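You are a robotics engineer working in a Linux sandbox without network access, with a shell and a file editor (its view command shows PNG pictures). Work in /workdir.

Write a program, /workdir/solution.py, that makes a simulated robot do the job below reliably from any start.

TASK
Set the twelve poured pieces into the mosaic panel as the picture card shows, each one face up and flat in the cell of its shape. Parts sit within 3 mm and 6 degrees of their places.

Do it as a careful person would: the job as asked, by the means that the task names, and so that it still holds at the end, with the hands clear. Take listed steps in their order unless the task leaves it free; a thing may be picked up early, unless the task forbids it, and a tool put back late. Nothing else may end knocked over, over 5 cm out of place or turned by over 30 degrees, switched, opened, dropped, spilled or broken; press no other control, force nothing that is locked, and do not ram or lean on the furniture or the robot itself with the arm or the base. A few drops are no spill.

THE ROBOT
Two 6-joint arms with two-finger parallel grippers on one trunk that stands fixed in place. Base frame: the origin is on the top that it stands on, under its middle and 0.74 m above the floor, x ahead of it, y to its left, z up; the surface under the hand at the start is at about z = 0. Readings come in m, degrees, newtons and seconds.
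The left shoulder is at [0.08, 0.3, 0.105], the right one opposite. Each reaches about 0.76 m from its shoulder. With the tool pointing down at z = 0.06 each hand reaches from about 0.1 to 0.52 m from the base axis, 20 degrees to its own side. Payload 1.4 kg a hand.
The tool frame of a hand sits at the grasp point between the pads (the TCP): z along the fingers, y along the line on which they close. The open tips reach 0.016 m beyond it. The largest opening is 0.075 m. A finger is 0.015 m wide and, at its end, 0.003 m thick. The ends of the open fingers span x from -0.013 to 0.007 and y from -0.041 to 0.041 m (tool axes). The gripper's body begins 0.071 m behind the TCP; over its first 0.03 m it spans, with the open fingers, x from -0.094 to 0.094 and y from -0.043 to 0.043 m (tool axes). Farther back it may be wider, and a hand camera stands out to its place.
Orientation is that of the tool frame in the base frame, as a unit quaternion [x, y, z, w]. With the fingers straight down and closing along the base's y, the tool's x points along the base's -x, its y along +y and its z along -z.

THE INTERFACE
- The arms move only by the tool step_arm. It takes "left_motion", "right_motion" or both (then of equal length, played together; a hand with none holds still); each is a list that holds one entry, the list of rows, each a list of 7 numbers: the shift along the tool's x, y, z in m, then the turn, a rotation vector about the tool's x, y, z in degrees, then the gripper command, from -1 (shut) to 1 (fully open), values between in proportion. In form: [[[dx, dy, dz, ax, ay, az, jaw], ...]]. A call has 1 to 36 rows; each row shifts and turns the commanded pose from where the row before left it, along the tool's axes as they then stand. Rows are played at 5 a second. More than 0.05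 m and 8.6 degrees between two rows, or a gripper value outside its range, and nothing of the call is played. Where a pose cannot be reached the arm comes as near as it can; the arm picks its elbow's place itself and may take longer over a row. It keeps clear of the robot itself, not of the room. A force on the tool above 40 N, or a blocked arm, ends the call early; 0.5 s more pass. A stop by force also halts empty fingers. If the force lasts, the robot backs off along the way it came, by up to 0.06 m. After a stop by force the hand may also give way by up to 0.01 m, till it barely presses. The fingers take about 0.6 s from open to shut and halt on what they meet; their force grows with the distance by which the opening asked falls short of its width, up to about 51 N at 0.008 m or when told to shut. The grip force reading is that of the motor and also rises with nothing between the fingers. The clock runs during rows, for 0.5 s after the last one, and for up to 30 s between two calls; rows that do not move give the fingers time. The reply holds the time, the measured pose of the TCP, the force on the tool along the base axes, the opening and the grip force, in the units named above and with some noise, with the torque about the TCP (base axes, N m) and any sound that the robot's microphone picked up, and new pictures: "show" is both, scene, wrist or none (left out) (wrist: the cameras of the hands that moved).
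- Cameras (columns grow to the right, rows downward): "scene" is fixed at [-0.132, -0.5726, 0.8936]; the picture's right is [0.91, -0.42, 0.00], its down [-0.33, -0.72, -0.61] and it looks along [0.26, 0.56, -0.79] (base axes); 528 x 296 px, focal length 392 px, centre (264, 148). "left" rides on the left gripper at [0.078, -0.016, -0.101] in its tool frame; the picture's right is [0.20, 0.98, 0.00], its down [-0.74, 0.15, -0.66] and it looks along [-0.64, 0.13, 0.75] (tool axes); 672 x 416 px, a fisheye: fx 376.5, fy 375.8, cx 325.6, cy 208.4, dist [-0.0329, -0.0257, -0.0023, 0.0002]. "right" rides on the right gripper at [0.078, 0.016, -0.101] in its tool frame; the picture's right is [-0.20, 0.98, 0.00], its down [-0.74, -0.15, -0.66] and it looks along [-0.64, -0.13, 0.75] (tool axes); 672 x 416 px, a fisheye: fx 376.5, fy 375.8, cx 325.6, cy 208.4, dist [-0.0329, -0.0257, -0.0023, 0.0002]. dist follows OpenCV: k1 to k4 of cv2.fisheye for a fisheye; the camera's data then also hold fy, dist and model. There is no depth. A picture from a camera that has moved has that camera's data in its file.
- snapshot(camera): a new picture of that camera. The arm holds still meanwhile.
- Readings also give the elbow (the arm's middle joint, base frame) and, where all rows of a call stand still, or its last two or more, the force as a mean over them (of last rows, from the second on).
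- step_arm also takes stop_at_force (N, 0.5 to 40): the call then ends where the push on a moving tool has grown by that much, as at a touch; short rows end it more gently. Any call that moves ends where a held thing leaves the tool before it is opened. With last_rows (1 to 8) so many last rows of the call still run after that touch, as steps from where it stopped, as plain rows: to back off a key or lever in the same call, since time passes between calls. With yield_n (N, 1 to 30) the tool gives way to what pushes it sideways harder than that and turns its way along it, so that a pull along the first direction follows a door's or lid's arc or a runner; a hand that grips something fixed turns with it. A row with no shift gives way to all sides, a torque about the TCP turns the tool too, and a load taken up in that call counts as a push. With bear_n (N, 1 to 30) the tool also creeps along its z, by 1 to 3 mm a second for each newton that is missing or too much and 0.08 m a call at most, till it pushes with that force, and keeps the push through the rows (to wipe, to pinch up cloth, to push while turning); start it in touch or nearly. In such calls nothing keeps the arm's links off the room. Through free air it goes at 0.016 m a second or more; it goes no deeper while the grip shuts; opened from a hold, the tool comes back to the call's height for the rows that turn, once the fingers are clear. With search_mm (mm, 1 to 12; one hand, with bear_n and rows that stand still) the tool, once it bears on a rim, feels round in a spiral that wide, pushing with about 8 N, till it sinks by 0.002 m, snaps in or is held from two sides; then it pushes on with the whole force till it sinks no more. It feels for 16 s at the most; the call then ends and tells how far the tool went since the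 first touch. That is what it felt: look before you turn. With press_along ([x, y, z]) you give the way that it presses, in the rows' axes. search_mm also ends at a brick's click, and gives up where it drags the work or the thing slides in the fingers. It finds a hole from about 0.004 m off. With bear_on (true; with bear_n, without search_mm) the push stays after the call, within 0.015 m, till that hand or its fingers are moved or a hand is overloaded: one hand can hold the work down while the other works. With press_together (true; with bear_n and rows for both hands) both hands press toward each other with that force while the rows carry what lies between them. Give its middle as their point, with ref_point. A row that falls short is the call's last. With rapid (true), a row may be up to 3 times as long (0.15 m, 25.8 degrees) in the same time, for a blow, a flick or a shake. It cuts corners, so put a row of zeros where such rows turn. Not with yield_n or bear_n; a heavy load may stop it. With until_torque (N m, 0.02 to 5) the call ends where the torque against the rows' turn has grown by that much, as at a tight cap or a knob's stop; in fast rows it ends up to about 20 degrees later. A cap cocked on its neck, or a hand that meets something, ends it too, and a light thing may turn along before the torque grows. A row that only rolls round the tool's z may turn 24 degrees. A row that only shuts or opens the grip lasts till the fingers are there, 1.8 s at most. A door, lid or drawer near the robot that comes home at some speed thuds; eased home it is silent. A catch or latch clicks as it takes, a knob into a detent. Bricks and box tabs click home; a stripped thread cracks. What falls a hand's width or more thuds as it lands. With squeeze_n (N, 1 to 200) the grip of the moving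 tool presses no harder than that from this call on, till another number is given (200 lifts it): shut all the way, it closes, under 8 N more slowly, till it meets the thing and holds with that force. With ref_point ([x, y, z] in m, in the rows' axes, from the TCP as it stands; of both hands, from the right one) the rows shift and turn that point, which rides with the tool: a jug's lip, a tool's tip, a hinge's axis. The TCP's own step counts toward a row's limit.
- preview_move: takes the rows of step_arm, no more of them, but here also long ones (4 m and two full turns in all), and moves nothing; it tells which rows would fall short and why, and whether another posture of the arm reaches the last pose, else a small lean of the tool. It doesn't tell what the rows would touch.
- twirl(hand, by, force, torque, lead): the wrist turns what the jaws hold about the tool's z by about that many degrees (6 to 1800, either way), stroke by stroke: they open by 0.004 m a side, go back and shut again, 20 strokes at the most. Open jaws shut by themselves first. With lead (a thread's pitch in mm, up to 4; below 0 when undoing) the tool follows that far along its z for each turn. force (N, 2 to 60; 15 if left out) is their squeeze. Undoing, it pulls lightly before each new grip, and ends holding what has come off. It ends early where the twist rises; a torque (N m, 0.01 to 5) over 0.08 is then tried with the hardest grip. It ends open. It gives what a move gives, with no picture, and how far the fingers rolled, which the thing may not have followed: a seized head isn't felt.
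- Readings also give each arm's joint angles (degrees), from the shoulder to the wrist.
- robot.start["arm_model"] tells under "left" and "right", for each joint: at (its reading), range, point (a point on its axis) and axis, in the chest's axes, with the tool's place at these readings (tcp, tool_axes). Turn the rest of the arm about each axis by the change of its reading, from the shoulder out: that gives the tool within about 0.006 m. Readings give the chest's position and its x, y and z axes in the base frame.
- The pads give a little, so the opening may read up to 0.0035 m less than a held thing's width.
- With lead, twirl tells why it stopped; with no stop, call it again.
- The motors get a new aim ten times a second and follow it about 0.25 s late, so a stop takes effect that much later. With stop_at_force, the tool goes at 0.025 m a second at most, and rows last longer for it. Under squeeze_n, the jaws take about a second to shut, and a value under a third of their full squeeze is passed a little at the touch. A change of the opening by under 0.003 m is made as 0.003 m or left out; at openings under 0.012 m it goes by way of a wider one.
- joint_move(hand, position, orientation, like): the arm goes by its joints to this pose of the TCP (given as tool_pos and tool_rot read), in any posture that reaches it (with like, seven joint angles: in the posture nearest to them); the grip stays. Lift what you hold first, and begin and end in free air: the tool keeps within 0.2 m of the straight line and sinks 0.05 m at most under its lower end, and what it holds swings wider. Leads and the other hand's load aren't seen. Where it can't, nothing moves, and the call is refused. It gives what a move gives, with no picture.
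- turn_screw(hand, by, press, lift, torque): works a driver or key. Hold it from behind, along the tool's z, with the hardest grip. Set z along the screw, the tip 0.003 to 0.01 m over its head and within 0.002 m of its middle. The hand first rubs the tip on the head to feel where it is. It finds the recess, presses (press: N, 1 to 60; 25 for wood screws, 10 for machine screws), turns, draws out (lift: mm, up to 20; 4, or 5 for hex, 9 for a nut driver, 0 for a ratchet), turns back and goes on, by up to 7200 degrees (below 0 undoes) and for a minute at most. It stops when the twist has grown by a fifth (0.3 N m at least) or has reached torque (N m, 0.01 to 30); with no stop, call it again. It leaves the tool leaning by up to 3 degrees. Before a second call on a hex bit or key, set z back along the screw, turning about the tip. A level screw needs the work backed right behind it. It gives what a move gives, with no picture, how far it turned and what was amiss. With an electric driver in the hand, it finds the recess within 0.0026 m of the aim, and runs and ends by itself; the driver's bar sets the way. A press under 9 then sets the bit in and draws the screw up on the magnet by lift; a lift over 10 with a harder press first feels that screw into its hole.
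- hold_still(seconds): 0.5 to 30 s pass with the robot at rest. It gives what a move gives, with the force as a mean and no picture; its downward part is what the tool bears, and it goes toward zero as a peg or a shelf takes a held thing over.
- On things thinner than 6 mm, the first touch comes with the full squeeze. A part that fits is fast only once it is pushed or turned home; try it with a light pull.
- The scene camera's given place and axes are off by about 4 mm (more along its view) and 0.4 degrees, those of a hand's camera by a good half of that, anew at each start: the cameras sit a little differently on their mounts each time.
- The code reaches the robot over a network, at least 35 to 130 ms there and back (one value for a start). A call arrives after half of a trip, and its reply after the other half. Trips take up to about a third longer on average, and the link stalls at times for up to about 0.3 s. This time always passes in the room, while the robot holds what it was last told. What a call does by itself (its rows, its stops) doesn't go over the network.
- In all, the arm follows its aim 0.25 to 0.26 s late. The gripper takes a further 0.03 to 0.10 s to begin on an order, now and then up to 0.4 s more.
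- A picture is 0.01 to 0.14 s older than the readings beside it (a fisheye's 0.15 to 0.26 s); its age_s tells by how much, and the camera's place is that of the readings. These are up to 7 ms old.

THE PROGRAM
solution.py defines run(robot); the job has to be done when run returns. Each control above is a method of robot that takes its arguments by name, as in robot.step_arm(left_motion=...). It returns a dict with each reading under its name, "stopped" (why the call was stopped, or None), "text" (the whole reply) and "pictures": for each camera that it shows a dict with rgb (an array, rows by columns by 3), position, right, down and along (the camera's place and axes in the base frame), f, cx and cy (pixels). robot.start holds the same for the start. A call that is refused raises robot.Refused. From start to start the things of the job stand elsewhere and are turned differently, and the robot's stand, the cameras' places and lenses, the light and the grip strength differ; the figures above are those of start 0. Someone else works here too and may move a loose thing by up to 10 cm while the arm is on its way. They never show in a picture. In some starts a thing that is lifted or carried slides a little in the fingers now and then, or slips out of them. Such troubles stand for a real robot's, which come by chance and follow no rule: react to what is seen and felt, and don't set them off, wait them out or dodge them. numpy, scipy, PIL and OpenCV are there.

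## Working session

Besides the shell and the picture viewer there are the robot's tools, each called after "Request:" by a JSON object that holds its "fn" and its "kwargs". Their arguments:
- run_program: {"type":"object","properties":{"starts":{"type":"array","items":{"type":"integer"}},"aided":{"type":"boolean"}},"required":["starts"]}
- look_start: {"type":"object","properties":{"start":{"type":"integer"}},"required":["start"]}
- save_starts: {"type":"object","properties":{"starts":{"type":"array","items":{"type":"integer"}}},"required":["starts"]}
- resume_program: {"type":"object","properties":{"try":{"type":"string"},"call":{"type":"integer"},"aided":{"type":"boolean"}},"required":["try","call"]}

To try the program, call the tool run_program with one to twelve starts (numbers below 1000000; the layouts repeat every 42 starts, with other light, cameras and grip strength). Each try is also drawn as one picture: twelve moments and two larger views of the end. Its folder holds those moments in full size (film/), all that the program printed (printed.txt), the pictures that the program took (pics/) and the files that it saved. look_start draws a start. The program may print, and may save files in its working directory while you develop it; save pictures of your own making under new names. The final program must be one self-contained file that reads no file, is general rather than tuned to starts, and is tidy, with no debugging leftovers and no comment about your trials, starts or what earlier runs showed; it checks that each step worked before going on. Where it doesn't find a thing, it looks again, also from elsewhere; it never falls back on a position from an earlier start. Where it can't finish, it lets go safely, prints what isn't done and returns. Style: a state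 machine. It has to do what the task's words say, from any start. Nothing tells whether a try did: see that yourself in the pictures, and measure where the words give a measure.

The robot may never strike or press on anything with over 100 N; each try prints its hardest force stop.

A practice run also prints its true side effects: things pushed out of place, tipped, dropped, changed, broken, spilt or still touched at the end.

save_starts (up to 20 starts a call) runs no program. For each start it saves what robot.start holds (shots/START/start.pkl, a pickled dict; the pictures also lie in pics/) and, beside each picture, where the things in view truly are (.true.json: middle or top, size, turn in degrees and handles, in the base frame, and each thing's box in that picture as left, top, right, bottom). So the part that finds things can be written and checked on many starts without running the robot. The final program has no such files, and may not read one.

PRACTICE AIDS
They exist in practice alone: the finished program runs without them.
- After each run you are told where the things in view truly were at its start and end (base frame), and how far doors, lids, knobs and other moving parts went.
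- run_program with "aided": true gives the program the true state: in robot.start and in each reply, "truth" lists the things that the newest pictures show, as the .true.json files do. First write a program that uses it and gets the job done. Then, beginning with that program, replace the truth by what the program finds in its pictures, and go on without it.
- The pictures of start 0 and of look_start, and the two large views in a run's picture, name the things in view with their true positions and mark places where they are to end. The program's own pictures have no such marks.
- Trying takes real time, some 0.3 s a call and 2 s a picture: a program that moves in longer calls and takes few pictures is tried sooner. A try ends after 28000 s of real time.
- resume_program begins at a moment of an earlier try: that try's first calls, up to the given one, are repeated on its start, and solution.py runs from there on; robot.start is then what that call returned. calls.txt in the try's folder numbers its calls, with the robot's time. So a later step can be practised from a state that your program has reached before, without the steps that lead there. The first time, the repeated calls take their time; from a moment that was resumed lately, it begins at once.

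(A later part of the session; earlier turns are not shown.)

```bash
cd /workdir; cat src/f_world.py
```

```text
# ---------------------------------------------------------------- following the things by sight

def piece_outline(view, piece, bodies=(), rest=np.eye(4)):
    """The outline of a piece's paint and of its bare back, in the level frame of one of its rests."""
    edges = SHAPES[piece].solid.edges @ rest[:3, :3].T + np.eye(4, 1) * rest[:3, 3]
    ranks = np.where(SHAPES[piece].solid.edges[:, 2:, 2] < -0.99, 1, 2)

    def outline(frame):
        left, right = (ranks * (((view.eye(frame) - edges[:, :1]) * edges[:, 2:]).sum(2) > 0)).T
        keep = left > right
        keep[keep] = view.shows(moved(frame, edges[keep, 0]), bodies)
        return edges[keep, :2], np.where(left[keep] == 2, VIVID, BARE)
    return outline


def lid_outline(view, piece, bodies):
    """The outline of a piece's face, which is all that shows of it among its neighbours."""
    def outline(frame):
        edges = contour(SHAPES[piece].lid.edges, view.eye(frame))
        edges = edges[view.shows(moved(frame, edges[:, 0]), bodies)]
        return edges, np.full(len(edges), LIT)
    return outline


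def panel_outline(view, seats, bodies):
    """The outlines of the ribs, the board and the faces of the seated pieces, given as (shape, pose) pairs."""
    def outline(frame):
        eye = view.eye(frame)
        board = contour(BOARD_SOLID.edges, eye)
        parts = [(contour(RIB_EDGES, eye), GOLD), (board[~RIB_FIELD_SOLID.hides(eye, board[:, 0])], DARK)]
        parts += [(contour(shape.lid.edges, view.eye(frame @ seat)) @ seat[:3, :3].T + np.eye(2, 1) * seat[:3, 3], LIT)
                  for shape, seat in seats]
        edges = np.concatenate([part for part, _ in parts])
        kinds = np.concatenate([np.full(len(part), kind) for part, kind in parts])
        shown = view.shows(moved(frame, edges[:, 0]), bodies + [(shape.core, frame @ seat) for shape, seat in seats])
        return edges[shown], kinds[shown]
    return outline


def card_outline(view, bodies):
    """The gold lines of the card's picture."""
    def outline(frame):
        edges = CARD_EDGES[view.shows(moved(frame, CARD_EDGES[:, 0]), bodies)]
        return edges, np.full(len(edges), GOLD)
    return outline


def finger_outline(view):
    edges = finger_contour(view.opening)

    def outline(frame):
        shown = view.frames(view.pixels(moved(frame, edges[:, 0])))
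        return edges[shown], np.full(shown.sum(), DARK)
    return outline


def best_fit(view, outline, guess, doubt, enough=0.8):
    """Fits an outline from ever farther starts round a guess, till one fit is good enough."""
    gap = length(view.eye(guess)) / 18
    span = min(3, int(2 * np.sqrt(doubt[0, 0] + doubt[1, 1]) / gap))
    best = None
    for x, y in sorted(itertools.product(range(-span, span + 1), repeat=2), key=lambda start: np.hypot(*start)):
        fit = Fit(view, outline, guess, doubt, (14, 9, 5, 3, 2), guess @ shift(x * gap, y * gap))
        if best is None or fit.merit() > best.merit():
            best = fit
        if best.merit() > enough:
            break
    return best


def calibrate(views):
    """Corrects the place of a camera on its hand by the open fingers in its views."""
    fits = [Fit(view, finger_outline(view), np.eye(4), doubt_of(2.5, 3, 0.25, 0.25), (14, 9, 5, 3, 2)) for view in views]
    best = max(fits, key=Fit.merit)
    if best.support > 0.75:
        views[0].arm.camera = inverse(best.pose) @ views[0].arm.camera
    note("camera", views[0].arm.hand, views[0].arm.camera, [fit.support for fit in fits], best.pose[:3, 3])  #D
    return best.support > 0.75


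class Load:
    """A piece in the fingers. Its marbling tells whether it has slid since the last look."""

    SLIDES = [shift(x * MM, 0, TIP + z * MM) @ pose(about_y(tilt * DEG)) @ shift(z=-TIP)
              for x in np.arange(-8, 8.1, 0.8) for z in range(-2, 8, 2) for tilt in range(-20, 21, 5)]

    def __init__(self, piece, in_hand, origin):
        self.piece, self.in_hand, self.origin = piece, in_hand, origin
        self.setbacks = 0
        self.points = self.marbling = None

    def remember(self, view, in_hand):
        points = at_height(SHAPES[self.piece].outline.fill(1.5 * MM, 2.5 * MM), THICKNESS)
        self.in_hand, self.points = in_hand, points[view.shows(moved(in_hand, points))]
        self.marbling = view.pattern(moved(in_hand, self.points)) if view.eye(in_hand)[2] > 0.03 else None

    def match(self, view, in_hand):
        return view.pattern(moved(in_hand, self.points)) @ self.marbling

    def measure(self, view):
        """Finds the piece by its outline alone; False if it doesn't show."""
        outline = piece_outline(view, self.piece)
        fit = best_fit(view, outline, self.in_hand, doubt_of(2, 1.5, 1.2, 6))
        if fit.support < 0.85:
            slid = best_fit(view, outline, self.in_hand, doubt_of(5, 4, 12, 12))
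            fit = slid if slid.support > fit.support + 0.12 else fit
        note("fit", view, "held", fit)  #D
        if fit.support > 0.75:
            self.remember(view, fit.pose)
        return fit.support > 0.75

    def follow(self, view):
        """Keeps the pose in the hand unless another suits both outline and marbling clearly better."""
        if self.marbling is None:
            return self.measure(view)
        outline = piece_outline(view, self.piece)
        still = Fit(view, outline, self.in_hand, doubt_of(0.02, 0.02, 0.02, 0.02), (2,))
        unmoved = self.match(view, self.in_hand)
        options = [(still.support + unmoved + 0.12, still)]
        if unmoved < 0.95:
            starts = sorted((slide @ self.in_hand for slide in self.SLIDES), key=lambda start: -self.match(view, start))
            fits = [Fit(view, outline, start, doubt_of(1, 1, 2, 2), (5, 3, 2)) for start in starts[:5]]
            fits.append(best_fit(view, outline, self.in_hand, doubt_of(4, 3, 10, 8)))
            options += [(fit.support + self.match(view, fit.pose), fit) for fit in fits if self.match(view, fit.pose) > unmoved]
        score, best = max(options, key=lambda option: option[0])
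        note("fit", view, "held", best)  #D
        if best is not still or score < 1.4: say("  slid %.2f -> %.2f" % (options[0][0], score), step_between(self.in_hand, best.pose) / UNITS)  #D
        if score < 1.15:
            return self.measure(view)
        self.remember(view, self.in_hand if best is still else best.pose)
        return True


class World:
    """What the cameras have made out: the panel, the pieces on and off it, and what is in the way.

    A piece is held, loose in one of its rests on the table, seated in its cell, askew on or against
    something, or missing. The offset of a loose piece is its rest, that of the others their pose in
    the panel's frame. Of the missing ones, those that fell may lie anyhow.
    """

    def __init__(self):
        self.belief = Belief()
        self.seated, self.askew, self.confirmed, self.fallen = set(), set(), set(), set()
        self.offsets = collections.defaultdict(lambda: np.eye(4))
        self.load = None
        self.bottles = []
        self.free_room = np.ones(TABLE.shape[:2], np.float32)

    def loose(self):
        return self.belief.known & PIECES

    def located(self):
        return self.loose() | self.seated | self.askew

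    def held(self):
        return {self.load.piece} if self.load else set()

    def missing(self):
        return PIECES - self.located() - self.held() | {PANEL, CARD} - self.belief.known

    def forget(self, thing):
        for kind in (self.belief.known, self.seated, self.askew, self.confirmed, self.fallen):
            kind.discard(thing)
        self.offsets.pop(thing, None)

    def lose(self, piece, place):
        """Notes that a piece has gone astray near a place."""
        self.belief.enter(piece, place)
        self.forget(piece)
        self.fallen.add(piece)

    def lies_on_table(self, piece, place):
        """Whether a piece at a pose is about in one of its rests, with nothing else under it."""
        shape = SHAPES[piece]
        level = place @ inverse(shape.rests[shape.rest_nearest(place)])
        core = moved(place, at_height(shape.outline.inset(4 * MM).rim(4 * MM), THICKNESS / 2))
        return tilt_of(level) < 11 * DEG and not self.heights(core, piece).any()

    def put(self, piece, place, doubt=0.006):
        """Takes a piece to be at a pose."""
        self.forget(piece)
        rest = SHAPES[piece].rests[SHAPES[piece].rest_nearest(place)]
        if self.lies_on_table(piece, place) or PANEL in self.missing():
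            self.belief.enter(piece, place @ inverse(rest), doubt)
            self.offsets[piece] = rest
        else:
            self.askew.add(piece)
            self.offsets[piece] = inverse(self.place(PANEL)) @ place

    def place(self, thing):
        return self.belief.place(PANEL if thing in self.seated | self.askew else thing) @ self.offsets[thing]

    def rest(self, piece):
        return SHAPES[piece].rest_nearest(self.place(piece))

    def tool(self, posture):
        """The true pose of the tool of an arm, or of a view."""
        return self.belief.tool(posture.side, posture.joints)

    def heights(self, points, but=None):
        """How high the table, or what lies on it, is at points."""
        local = moved(inverse(self.place(PANEL)), points)
        on_rib = np.abs(np.min([shape.cell.outside(local) for shape in SHAPES], 0)) < 1.3 * MM
        panel = np.where(on_rib, RIB_TOP, FLOOR * (BOARD.outside(local) < 0)) * (PANEL in self.belief.known)
        return np.max([panel] + [SHAPES[piece].solid.top(self.place(piece), points) for piece in self.located() - {but}], 0)

    def ceiling(self):
        """The height that no piece reaches beyond."""
        tops = [moved(self.place(piece), SHAPES[piece].solid.corners)[:, 2].max() for piece in self.located()]
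        return max([0.06 if self.fallen else FLOOR + THICKNESS] + tops)

    def bodies(self, view, things):
        """Those of some things that can hide something in a view, and the held piece, as it sees them."""
        to_tool = inverse(self.tool(view))
        bodies = [(SHAPES[piece].solid, to_tool @ self.place(piece)) for piece in things & PIECES]
        bodies = [(solid, frame) for solid, frame in bodies if view.frames(view.pixels(frame[:3, 3]), -80)]
        bodies += [(solid, to_tool @ self.place(thing)) for thing, solid in ((PANEL, BOARD_SOLID), (CARD, CARD_SOLID))
                   if thing in things & self.belief.known]
        return bodies + [(SHAPES[piece].solid, self.load.in_hand) for piece in self.held()]

    def outline(self, view, thing):
        """The outline of the panel, the card or a loose piece."""
        if thing == PANEL:
            seats = [(SHAPES[piece], self.offsets[piece]) for piece in self.seated]
            return panel_outline(view, seats, self.bodies(view, self.located() - self.seated))
        if thing == CARD:
            return card_outline(view, self.bodies(view, set()))
        return piece_outline(view, thing, self.bodies(view, self.located() - {thing} | {PANEL}), self.offsets[thing])

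    def track(self, view, thing):
        """Looks for a thing where it is expected: True if it is there, None if it is out of sight."""
        if thing in self.askew:
            return self.track_askew(view, thing)
        outline, guess = self.outline(view, thing), inverse(self.tool(view)) @ self.belief.place(thing)
        if len(outline(guess)[0]) < (50 if thing in PIECES else 120) or not (thing == CARD or view.looks_down_on(guess)):
            return None
        fit = best_fit(view, outline, guess, 4 * self.belief.doubt(view.side, thing) + (thing == CARD) * Belief.CARD_FIT_DOUBT)
        note("fit", view, thing, fit)  #D
        if thing in PIECES and likeness(view, thing, fit.pose @ self.offsets[thing]) < 0.45:
            return False
        return fit.merit() > 0.62 and self.belief.update(view.side, thing, fit.pose, fit.information)

    def track_askew(self, view, piece):
        shape, places = SHAPES[piece], [self.place(piece)]
        if self.near_seat(piece):
            places += [self.place(PANEL) @ shape.seat @ perch for perch in shape.perches]
        fit = max((self.fit_astray(view, piece, place) for place in places), key=Fit.merit)
        if fit.merit() > 0.65:
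            self.put(piece, self.tool(view) @ fit.pose)
        return fit.merit() > 0.65

    def near_seat(self, piece):
        return piece in self.askew and not apart(raised(SHAPES[piece].seat, 4 * MM), self.offsets[piece], 0.013, 25 * DEG)

    def fit_astray(self, view, piece, place):
        """Fits a piece that lies anyhow; the fit has no support if its colours are wrong or it can't lie so."""
        shape, bodies = SHAPES[piece], self.bodies(view, self.located() - {piece} | {PANEL})
        among_others = place[2, 2] > 0.8 and place[2, 3] > FLOOR
        outline = (lid_outline if among_others else piece_outline)(view, piece, bodies)
        fit = best_fit(view, outline, inverse(self.tool(view)) @ place, doubt_of(3, 3, 5, 5), 0.85)
        points = moved(self.tool(view) @ fit.pose, shape.solid.edges[:, 0] * (0.9, 0.9, 1))
        gap = (points[:, 2] - self.heights(points, piece)).min()
        note("fit", view, ("askew", piece, gap, likeness(view, piece, fit.pose, bodies)), fit)  #D
        fit.support *= -9 * MM < gap < 5 * MM and likeness(view, piece, fit.pose, bodies) > 0.55
        return fit

    def confirm(self, view, piece):
        """Whether a piece shows flat in its cell, and not rather perched on a rib."""
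        shape, to_panel = SHAPES[piece], inverse(self.place(PANEL)) @ self.tool(view)
        seat = inverse(to_panel) @ shape.seat
        outline = lid_outline(view, piece, self.bodies(view, self.located() - {piece}))
        if len(outline(seat)[0]) < 0.65 * len(shape.outline.rim(2.9 * MM)):
            return False
        fit = Fit(view, outline, seat, doubt_of(0.5, 0.15, 0.2, 0.8), (4, 3, 2))
        note("fit", view, ("seat", piece), fit)  #D
        if fit.support < 0.75 or likeness(view, piece, fit.pose) < 0.45:
            return False
        for perch in shape.perches if fit.support < 0.92 else []:
            rival = Fit(view, outline, seat @ perch, doubt_of(1.2, 0.7, 2, 2), (7, 5, 3, 2))
            if rival.support > fit.support and shape.misfit(to_panel @ rival.pose)[1] > 4 * MM:
                return False
        self.forget(piece)
        self.offsets[piece] = levelled(to_panel @ fit.pose, FLOOR)
        self.seated.add(piece)
        self.confirmed.add(piece)
        return True

    def adopt(self, view, thing, guesses):
        """Takes the panel or the card to stand at the best of some places, if its outline bears that out."""
        fit = max((best_fit(view, self.outline(view, thing), inverse(self.tool(view)) @ place, doubt_of(9, 6, 3, 6))
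                   for place in guesses), key=Fit.merit)
        note("fit", view, ("find", thing), fit)  #D
        found = self.tool(view) @ fit.pose
        sure = fit.support > 0.72 and fit.count > 200 and abs(found[2, 3]) < 0.03 and tilt_of(found) < 10 * DEG
        if sure:
            self.belief.enter(thing, found, 0.006)
        return sure

    def find_panel(self, views):
        """Seeks the panel anywhere on the table that the views look down on."""
        guesses = [(score, view, place) for view in views for score, place in panel_guesses(view, inverse(self.tool(view)))
                   if view.looks_down_on(inverse(self.tool(view)) @ place)]
        return any(self.adopt(view, PANEL, [place, place @ lying(0, 0, np.pi)])
                   for _, view, place in sorted(guesses, key=lambda guess: -guess[0])[:8])

    def find_card(self, views):
        place = card_guess([(view, inverse(self.tool(view))) for view in views])
        return any(self.adopt(view, CARD, [place]) for view in views)

    def find_pieces(self, views):
        """Spots the pieces that lie face up, and takes up those that were missing or have been moved."""
        sought = self.missing() | {piece for piece in self.loose() if self.rest(piece) == FACE_UP}
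        sightings = []
        for view in views:
            to_tool = inverse(self.tool(view))
            bodies = self.bodies(view, self.located() - sought | {CARD})
            for piece, place in itertools.chain(*piece_guesses(view, to_tool, bodies)):
                if piece in sought and (piece not in self.loose() or length((place - self.place(piece))[:2, 3]) < 0.15):
                    fit = Fit(view, piece_outline(view, piece, bodies), to_tool @ place, doubt_of(6, 6, 3, 8), (12, 8, 5, 3, 2))
                    quality = fit.support * likeness(view, piece, fit.pose, bodies) * ramp(fit.count, -150, 100)
                    if quality > 0.68:
                        note("fit", view, ("spot", piece), fit)  #D
                        sightings.append((quality - 0.2 * length(view.eye(fit.pose)), piece, view, self.tool(view) @ fit.pose))
        taken = {}
        for _, piece, view, place in sorted(sightings, key=lambda sighting: -sighting[0]):
            if piece in taken or any(length((place - other)[:2, 3]) < 0.035 for other in taken.values()):
                continue
            if self.lies_on_table(piece, place):
                taken[piece] = place
                if piece not in self.loose() or apart(self.place(piece), levelled(place), 0.012, 12 * DEG):
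                    self.put(piece, place)
            elif piece in self.fallen and self.find_fallen([view], piece, place[:2, 3]):
                taken[piece] = place

    def find_fallen(self, views, piece, middle):
        """Seeks a piece in any pose round a point, in all of some views at once."""
        maps = [Leftovers(view, inverse(self.tool(view)), middle, self.place(PANEL), self.bodies(view, self.seated),
                          self.bodies(view, self.located() - self.seated | {CARD})) for view in views]
        options = []
        for rating, place in fallen_guesses(maps, piece, middle, self.heights)[:3]:
            fits = [(self.fit_astray(view, piece, place), view) for view in views]
            fit, view = max(fits, key=lambda pair: pair[0].merit() - length(pair[1].eye(pair[0].pose)))
            say("  guess %.2f" % rating, SHAPES[piece].rest_nearest(place), place[:3, 3] * 1000, [round(float(fit.merit()), 2) for fit, _ in fits])  #D
            if rating > 0.1 and fit.merit() > 0.65:
                options.append((rating + fit.merit(), self.tool(view) @ fit.pose))
        if options:
            self.put(piece, max(options, key=lambda option: option[0])[1])
        return bool(options)

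    def take_in(self, views):
        """Brings everything up to date that some views show, and tells which things were seen."""
        def track_all(things):
            outcomes = collections.defaultdict(set)
            for view in views:
                self.belief.arm_at(view.side, view.joints)
                for thing in things:
                    outcomes[self.track(view, thing)].add(thing)
            return outcomes

        seen = set()
        for thing, find in ((PANEL, self.find_panel), (CARD, self.find_card)):
            outcomes = track_all(self.belief.known & {thing})
            if not outcomes[True] and not outcomes[None] - outcomes[False] and find(views):
                outcomes = track_all([thing])
            seen |= outcomes[True]
        if PANEL in seen:
            seen |= {piece for piece in self.fallen | self.askew if self.confirm(views[-1], piece)}
        sought = {piece: self.place(piece) for piece in self.fallen}
        self.find_pieces(views)
        seen |= track_all(self.loose() | self.askew)[True]
        for piece in sought.keys() - seen:
            self.lose(piece, sought[piece])
        return seen

    def find_obstacles(self, views):
        looks = [(view, inverse(self.tool(view))) for view in views]
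        self.bottles, clutter = find_bottles(looks, self.place(CARD)), find_clutter(looks)
        for thing in self.belief.known - {CARD}:
            outline = BOARD if thing == PANEL else SHAPES[thing].outline
            clutter &= outline.outside(moved(inverse(self.place(thing)), at_height(TABLE, 0))) > 0.022
        clutter = cv2.morphologyEx(clutter.astype(np.uint8), cv2.MORPH_OPEN, np.ones((3, 3), np.uint8))
        self.free_room = cv2.distanceTransform(1 - clutter, cv2.DIST_L2, 3) * np.float32(GRID)
        note("obstacles", self.place(CARD), self.bottles, clutter)  #D

    def clutter_room(self, points):
        """How far points of the table are from low things that are no part of the job."""
        cells = np.round((points[..., :2] - TABLE[0, 0]) / GRID).astype(int).clip(0, np.array(TABLE.shape[:2]) - 1)
        return self.free_room[cells[..., 0], cells[..., 1]]
```

```bash
cd /workdir; cat src/g_plan.py
```

```text
# ---------------------------------------------------------------- planning

TRAVEL, PRESS, SHOVE = 50 * MM, 4 * MM, 60 * MM
SLIGHT, SHALLOW, DEEP = 4.5 * MM, 6.5 * MM, 11 * MM
FINGER_FACE = np.array([(x, 0, z) for z in np.arange(0, 16.1, 1)
                        for x in np.linspace(-7.2 - 0.3 * (16 - z), 5.3, 9)]) * MM
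FINGERTIPS = np.array([(x, y, 16) for x in (-7.2, 5.3) for y in (-3.2, 3.2)]) * MM
# Balls that the robot keeps off its own body: x, y (on the left hand), z and radius (mm, tool axes).
GUARD_BALLS = np.array([(81, -18, -149, 31), *((-28, y, -83, 56) for y in (-20, 20)),
                        *((-5, y, -27, 26) for y in (-41, 41))]) * MM
PLINTH = np.array([0.032, 0.09, 0.077])
# Up to this x, what is on the table are the robot's own flat mounting plates.
PLATES_END = 0.15


@functools.cache
def hand_balls(gap_mm):
    """Balls that cover the hand at an opening: x, y, z and radius; the last three are the camera."""
    return np.array([*((x, y, -86, 17) for x in (-80, -45, -10) for y in (-29, 29)),
                     *((x, y * (gap_mm / 2 + 9), -55, 15) for x in (-55, -30, -5) for y in (-1, 1)),
                     *((-15, y * (gap_mm / 2 + 1), -22, 12) for y in (-1, 1)),
                     *((-44, 0, z, 34) for z in (-120, -160, -200)),
                     (30, 0, -110, 28), (78, 0, -101, 30), (80, 0, -140, 28)]) * MM


def body_room(side, shoulder, elbow, tool):
    """How far a hand is from its own upper arm, from the other one and from both their plinths."""
    centres = moved(tool, GUARD_BALLS[:, :3] * (1, side, 1))
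    along = np.clip((centres - shoulder) @ (elbow - shoulder) / UPPER_ARM ** 2, 0, 1)
    gaps = [length(centres - shoulder - along[:, None] * (elbow - shoulder)) - 0.04,
            length(centres[:, :2] - arm_base(-side)[:2]) - 0.045,
            length((np.abs(np.abs(centres) - arm_base(1) * (1, 1, 0)) - PLINTH).clip(0))]
    return (np.min(gaps, axis=0) - GUARD_BALLS[:, 3]).min()


def pinches(outline):
    """Ways to pinch an outline: (cost, whether a pad lies flush on a side, frame, width).

    The frame lies midway between the pads and has the tool's axes.
    """
    rim = outline.rim(0.25 * MM)
    flush = [(normal, True) for normal in outline.normals]
    askew = [(about_z(angle)[:2, 0], False) for angle in np.arange(0, 180, 12) * DEG]
    ways = []
    for closing, on_side in flush + askew:
        sideways = np.array([-closing[1], closing[0]])
        along, across = rim @ closing, rim @ sideways
        side = across[along > along.max() - 0.02 * MM]
        options = []
        for offset in np.arange(-12, 13) * MM:
            core, pad = (along[np.abs(across - offset) < half] for half in (2 * MM, 7 * MM))
            slants = np.array([pad.max() - core.max(), core.min() - pad.min()]) / (5 * MM)
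            if slants.max() < 0.3 and np.ptp(core) < OPEN - 9 * MM and (
                    not on_side or side.min() + 5 * MM < offset < side.max() - 5 * MM):
                cost = 4 * slants.sum() + (offset / (11 * MM)) ** 2 + (0 if on_side else 1)
                options.append((cost, offset, (core.max() + core.min()) / 2, np.ptp(core)))
        if options:
            cost, offset, middle, width = min(options)
            yaw = np.arctan2(-closing[0], closing[1])
            ways += [(cost, on_side, lying(*(offset * sideways + middle * closing), yaw + flip) @ pose(DOWN), width)
                     for flip in (0, np.pi)]
    return ways


class Grasp:
    """The tool's pose in a piece's frame, leaning about the closing line, its tips at a depth."""

    rest = FACE_UP

    def __init__(self, pinch, lean, depth):
        cost, _, frame, self.width = pinch
        face = FINGER_FACE @ about_y(lean).T
        face = face[face[:, 2] > face[:, 2].max() - depth]
        self.tool = frame @ pose(about_y(lean), (-face[:, 0].mean(), 0, depth - THICKNESS - face[:, 2].max()))
        self.cost = cost + (lean / (14 * DEG)) ** 2 + 3 * (depth < SHALLOW)
        self.gap = min(OPEN, self.width + 16 * MM)


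class Touch:
    """The tool's pose in a piece's frame, its shut fingers on the face and leaning toward a bearing."""

    gap, rest = 0, FACE_UP

    def __init__(self, bearing, lean, spin):
        rotation = about_z(bearing) @ about_y(-lean) @ about_z(spin) @ DOWN
        tips = FINGERTIPS @ rotation.T
        lowest = tips[tips[:, 2] < tips[:, 2].min() + 0.3 * MM].mean(0)
        self.tool = pose(rotation, about_z(bearing) @ (-12 * MM * (lean > 30 * DEG), 0, THICKNESS) - lowest)
        self.cost = (lean / (35 * DEG)) ** 2


PINCHES = [pinches(shape.outline) for shape in SHAPES]
FINE_GRASPS = [[Grasp(pinch, lean * DEG, SHALLOW) for pinch in ways if pinch[1] for lean in (0, -10, 10, -20)]
               for ways in PINCHES]
FIRM_GRASPS = [[Grasp(pinch, lean * DEG, DEEP) for pinch in ways for lean in (0, -15, 15, -25, 25, -33, 33, -40)]
               for ways in PINCHES]
LIGHT_GRASPS = [[Grasp(pinch, lean * DEG, depth) for pinch in ways for lean in (0, -15, 15, -30, 30, -40, 40)
                 for depth in (SLIGHT, SHALLOW, DEEP)] for ways in PINCHES]
TOUCHES = [Touch(bearing, lean * DEG, spin * DEG) for bearing in np.arange(36) * 10 * DEG
           for lean, spin in ((0, 0), (20, 0), (33, 0), *itertools.product((40, 46, 52), range(-90, 91, 30)))]


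def altered(way, tool, rest):
    """A copy of a grasp or a touch, with another pose of the tool and another rest to leave the piece in."""
    way = copy.copy(way)
    way.tool, way.rest = tool, rest
    return way


@functools.cache
def from_behind(way, rest=FACE_DOWN):
    return altered(way, pose(np.diag([1, 1, -1]), (0, 0, THICKNESS)) @ way.tool @ np.diag([1, -1, 1, 1]), rest)


@functools.cache
def turning_grasps(piece):
    """Grasps from behind that lean so far that the piece can be stood on a side."""
    def clears_table(grasp, rest):
        balls = hand_balls(round(grasp.gap / MM))
        return (moved(SHAPES[piece].rests[rest] @ grasp.tool, balls[:, :3])[:, 2] - balls[:, 3]).min() > 7 * MM

    grasps = [from_behind(Grasp(pinch, lean * DEG, DEEP - MM), rest) for pinch in PINCHES[piece]
              for lean in (-41, -36, 36, 41) for rest in range(2, len(SHAPES[piece].rests))]
    return cheapest(grasp for grasp in grasps if clears_table(grasp, FACE_DOWN) and clears_table(grasp, grasp.rest))


@functools.cache
def shoves(piece, rest):
    """Touches that begin in the air before the face of a piece that stands on a side."""
    level = SHAPES[piece].rests[rest]
    start = shift(SHOVE * 0.6, 0, 0.85 * SHAPES[piece].solid.top(level, np.zeros(3)) + PRESS - THICKNESS)
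    return [altered(touch, inverse(level) @ start @ touch.tool, rest) for touch in TOUCHES]


Plan = collections.namedtuple("Plan", "cost piece side grasp spot")


def cheapest(plans):
    return sorted((plan for plan in plans if plan.cost < np.inf), key=lambda plan: plan.cost)


class Planner:
    """Rates postures and finds ways between them that keep clear of what stands about.

    A plan takes a piece, by a grasp or a touch, to a spot or, where that is None, into its cell.
    """

    def __init__(self, world):
        self.world = world
        self.barred = collections.defaultdict(list)

    def bar(self, plan):
        """Rules out a hand's way of taking a piece from where that now lies."""
        self.barred[plan.piece].append((plan.side, plan.grasp, self.world.place(plan.piece)))

    def bars(self, piece, place, applies):
        """How many of the (side, way) pairs that are ruled out for a piece at a place meet a condition."""
        return sum(applies(side, way) and not apart(at, place, 0.012, 15 * DEG) for side, way, at in self.barred[piece])

    def failures(self, piece, kind):
        return self.bars(piece, self.world.place(piece), lambda _, way: isinstance(way, kind))

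    def table_room(self, points, but=None):
        """How far points are, in plan view, from the panel, the pieces and where pieces went astray."""
        world, points = self.world, at_height(points[..., :2], THICKNESS / 2)
        gaps = [BOARD.outside(moved(inverse(world.place(PANEL)), points))]
        for piece in (world.loose() | world.askew | world.fallen) - {but}:
            place = world.place(piece)
            away = length(points[..., :2] - place[:2, 3])
            if piece not in world.loose():
                gaps.append(away - 0.035)
            elif away.min() < 0.12:
                gaps.append(SHAPES[piece].solid.outside(moved(inverse(place), points)))
        return np.min(gaps, axis=0)

    def is_vacant(self, piece, spot):
        """Whether a piece can lie at a spot of the table without touching the panel or another."""
        return self.table_room(moved(spot, SHAPES[piece].solid.edges[:, 0]), piece).min() > 2 * MM

    def free_room(self, points, piece):
        """How far points of the table are from everything but a piece."""
        return np.minimum(self.table_room(points, piece), self.world.clutter_room(points))

    def clearance(self, side, joints, gap):
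        """The least room round the hand and the forearm."""
        (shoulder, elbow, bend, wrist), tool = skeleton(side, joints)
        balls = hand_balls(round(gap / MM))
        centres = np.concatenate([moved(self.world.belief.tool(side, joints), balls[:, :3]), [elbow, (elbow + bend) / 2, bend, wrist]])
        radii = np.r_[balls[:, 3], [0.04] * 4]
        floor = np.full(len(centres), 0.004)
        low = centres[:, 2] - radii < 0.06
        if low.any():
            clutter_height = np.where((centres[low, 0] > PLATES_END) & (radii[low] > 0.013), 0.04, 0.01)
            floor[low] += np.maximum(0.016 * (self.table_room(centres[low]) < radii[low]),
                                     clutter_height * (self.world.clutter_room(centres[low]) < radii[low]))
        posts = [((0, 0), 0.045, 0.1)] + [(middle, BOTTLE_RADIUS + 10 * MM, BOTTLE_HEIGHT) for middle in self.world.bottles]
        gaps = [np.maximum(length(centres[:, :2] - middle) - radius, centres[:, 2] - top) for middle, radius, top in posts]
        if CARD in self.world.belief.known:
            gaps.append(CARD_SOLID.outside(moved(inverse(self.world.place(CARD)), centres)) - 4 * MM)
        return min((np.min([centres[:, 2] - floor, *gaps], axis=0) - radii).min(),
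                   body_room(side, shoulder, elbow, tool) - 5 * MM)

    def rate(self, side, tool, gap):
        """What it costs to work at a pose and to rise from it; infinite where that can't be."""
        joints = [self.world.belief.joints(side, raised(tool, by)) for by in (0, max(0.02, TRAVEL + 0.02 - tool[2, 3]))]
        spare = min(map(slack, joints))
        room = min(self.clearance(side, posture, gap) for posture in joints) if spare > 3 * DEG else -1
        if room < 0:
            return np.inf
        return 3 * ramp(-spare, -16 * DEG, -3 * DEG) ** 2 + 4 * ramp(-room, -0.02, 0) ** 2

    def pick_cost(self, side, piece, grasp, place):
        """The cost of having the fingers round or on a piece at a place."""
        tool = place @ grasp.tool
        cost = np.inf if self.bars(piece, place, lambda *way: way == (side, grasp)) else self.rate(side, tool, grasp.gap)
        if cost == np.inf or isinstance(grasp, Touch):
            return cost
        tips = moved(tool, np.array([(x, way * y, TIP) for x in (-0.009, 0, 0.006) for way in (-1, 1)
                                     for y in (grasp.width / 2 + 2 * MM, grasp.gap / 2 + 3 * MM)]))
        if piece in self.world.askew and np.allclose(place, self.world.place(piece)):
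            room = (tips[:, 2] - self.world.heights(tips, piece)).min()
            return cost + 6 * ramp(-room, -4 * MM, 0) ** 2 if room > 0 else np.inf
        return (cost + 8 * ramp(-self.table_room(tips, piece).min(), -0.01, 0.002) ** 2
                + 2.5 * ramp(-self.world.clutter_room(tips).min(), -0.02, 0))

    def picks(self, piece, grasps, place):
        """The best few ways for either hand to get hold of a piece at a place."""
        picks = cheapest(Plan(0.5 * grasp.cost + self.pick_cost(side, piece, grasp, place), piece, side, grasp, None)
                         for grasp in grasps for side in SIDES.values())
        return cheapest(plan for side in SIDES.values() for plan in [pick for pick in picks if pick.side == side][:4])

    def leading_to(self, spot, picks, extra=0.0):
        """Those of some picks with which the piece can be left at a spot, as plans."""
        return cheapest(pick._replace(cost=pick.cost + self.pick_cost(pick.side, pick.piece, pick.grasp, spot) + extra, spot=spot)
                        for pick in picks)

    def set_costs(self, piece):
        """Plans with the cost of setting a piece; it is least with the camera facing the panel's middle."""
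        plans = []
        for side, grasp in itertools.product(SIDES.values(), FINE_GRASPS[piece]):
            tool = SHAPES[piece].seat @ grasp.tool
            facing_out = ramp(-tool[:2, 0] @ tool[:2, 3], -0.03, 0.08)
            cost = grasp.cost + self.rate(side, self.world.place(PANEL) @ tool, grasp.gap) + 1.5 * facing_out
            plans.append(Plan(cost, piece, side, grasp, None))
        return cheapest(plans)

    def transfers(self, piece):
        """Plans that take a piece right into its cell, if it lies face up and nothing covers that."""
        world, shape = self.world, SHAPES[piece]
        cell = moved(world.place(PANEL) @ shape.seat, at_height(shape.outline.fill(5 * MM, 2 * MM), 0))
        if world.rest(piece) != FACE_UP or world.heights(cell, piece).max() > RIB_TOP:
            return []
        return cheapest(plan._replace(cost=plan.cost + self.pick_cost(plan.side, piece, plan.grasp, world.place(piece)))
                        for plan in self.set_costs(piece))

    def free_spots(self, piece):
        """Free places on the table within easy reach, each with a cost for the want of room."""
        points = at_height(lattice(np.arange(0.14, 0.47, 0.02), np.arange(-0.4, 0.41, 0.02)).reshape(-1, 2), 0)
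        room = self.free_room(points, piece)
        spots = []
        for k in np.argsort(-room):
            if room[k] > 0.043 and all(length(points[k, :2] - other) > 0.055 for _, other in spots):
                spots.append((3 * ramp(-room[k], -0.07, -0.043), points[k, :2]))
        return spots

    def lay_downs(self, piece, picks, start):
        """Plans that lay a piece, held in one of some ways, where it can be taken better."""
        turnings = [Plan(25, piece, side, grasp, None) for side in SIDES.values() for grasp in turning_grasps(piece)[:12]]
        onward, plans = {FACE_UP: self.set_costs(piece)[:8], FACE_DOWN: turnings}, []
        for rest, (crowding, point), yaw in itertools.product({pick.grasp.rest for pick in picks}, self.free_spots(piece), YAWS[::4]):
            spot = lying(*point, yaw) @ SHAPES[piece].rests[rest]
            way = length(point - start[:2, 3]) + length(point - self.world.place(PANEL)[:2, 3])
            for first in self.leading_to(spot, [pick for pick in picks if pick.grasp.rest == rest], crowding + 2 * way + 2)[:1]:
                then = 3 * crowding if rest not in onward else min(
                    [20 + 25 * rest + 30 * way] + [plan.cost + self.pick_cost(plan.side, piece, plan.grasp, spot) for plan in onward[rest]])
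                plans.append(first._replace(cost=first.cost + then))
        return cheapest(plans)

    def relocations(self, piece):
        """Plans that lay a piece elsewhere; one that is face down is stood on a side, and from there tipped over."""
        place, rest = self.world.place(piece), self.world.rest(piece)
        grasps = (LIGHT_GRASPS if piece in self.world.askew else FIRM_GRASPS)[piece]
        if rest == FACE_DOWN:
            return (self.lay_downs(piece, self.picks(piece, turning_grasps(piece), place), place)
                    or self.lay_downs(piece, self.picks(piece, map(from_behind, grasps), place), place))
        plans = self.lay_downs(piece, self.picks(piece, grasps, place), place)
        if rest != FACE_UP:
            spot = shift(*-SHOVE * unit(place[:2, 2])) @ place
            room = self.free_room(spread(place[:3, 3], spot[:3, 3], 0.01)[2:], piece).min()
            plans += self.leading_to(spot, self.picks(piece, shoves(piece, rest), place), 25 * ramp(-room, -0.02, 0))
        return cheapest(plans)

    def drags(self, piece):
        """Plans that slide a piece under the fingertips to where it can be taken."""
        place, rest, plans = self.world.place(piece), self.world.rest(piece), []
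        touches, grasps = ([from_behind(way) if rest == FACE_DOWN else way for way in ways] for ways in (TOUCHES, FIRM_GRASPS[piece][::3]))
        touches = self.picks(piece, touches, place)
        for yaw in YAWS[::3] if touches and rest <= FACE_DOWN else []:
            spot = shift(*about_z(yaw)[:2, 0] * (0.025 if piece in self.world.askew else 0.08)) @ place
            room = self.free_room(spread(place[:3, 3], spot[:3, 3], 0.01)[3:], piece).min() if piece in self.world.loose() else 1
            for first in self.leading_to(spot, touches, 10 + 45 * rest + 15 * ramp(-room, -0.04, -0.015))[:1]:
                then = min([20] + [pick.cost for pick in self.picks(piece, grasps, spot)])
                plans.append(first._replace(cost=first.cost + then))
        return cheapest(plans)

    def rubs(self, piece):
        """Plans that slide a piece home which rests on the ribs round its cell."""
        if not self.world.near_seat(piece) or self.failures(piece, Touch) >= 2 + 2 * self.failures(piece, Grasp):
            return []
        return self.leading_to(self.world.place(PANEL) @ SHAPES[piece].seat, self.picks(piece, TOUCHES, self.world.place(piece)))

    def route(self, side, start, end, gap):
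        """Postures along a level way from one to another, drawn in or raised if need be."""
        def tucked(joints, radius, rise):
            tool = tool_at(side, joints)
            out = tool[:2, 3] - arm_base(side)[:2]
            return joints_for(side, shift(*(unit(out) * (radius - length(out))), rise) @ tool)

        def leg(a, b):
            count = int(np.abs(b - a).max() / (7.5 * DEG)) + 1
            low, high = tool_at(side, a)[2, 3], tool_at(side, b)[2, 3]
            for part in np.arange(1, count + 1) / count:
                between = a + (b - a) * part
                tool = tool_at(side, between)
                level = joints_for(side, raised(tool, max(0, low + (high - low) * part - tool[2, 3])))
                yield level if slack(level) > 2.5 * DEG else between

        def spare_room(joints):
            """The room beyond what is wanted, which is less only near a tight end of the way."""
            if slack(joints) < min(2 * DEG, slack(start), slack(end)) - 0.1 * DEG:
                return -1
            here = tool_at(side, joints)[:3, 3]
            return self.clearance(side, joints, gap) - min(0.035, *(room + 0.2 * length(here - at) for room, at in ends))

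        ends = [(self.clearance(side, joints, gap), tool_at(side, joints)[:3, 3]) for joints in (start, end)]
        ways = []
        for radius, rise in ((None, 0), (0.38, 0), (0.3, 0), (0.24, 0.04), (0.24, 0.12)):
            stops = [start, *([tucked(start, radius, rise), tucked(end, radius, rise)] if radius else []), end]
            way = [joints for a, b in zip(stops, stops[1:]) for joints in leg(a, b)]
            ways.append((min(map(spare_room, way)), way))
            if ways[-1][0] > -4 * MM:
                break
        return max(ways, key=lambda option: option[0])[1]
```

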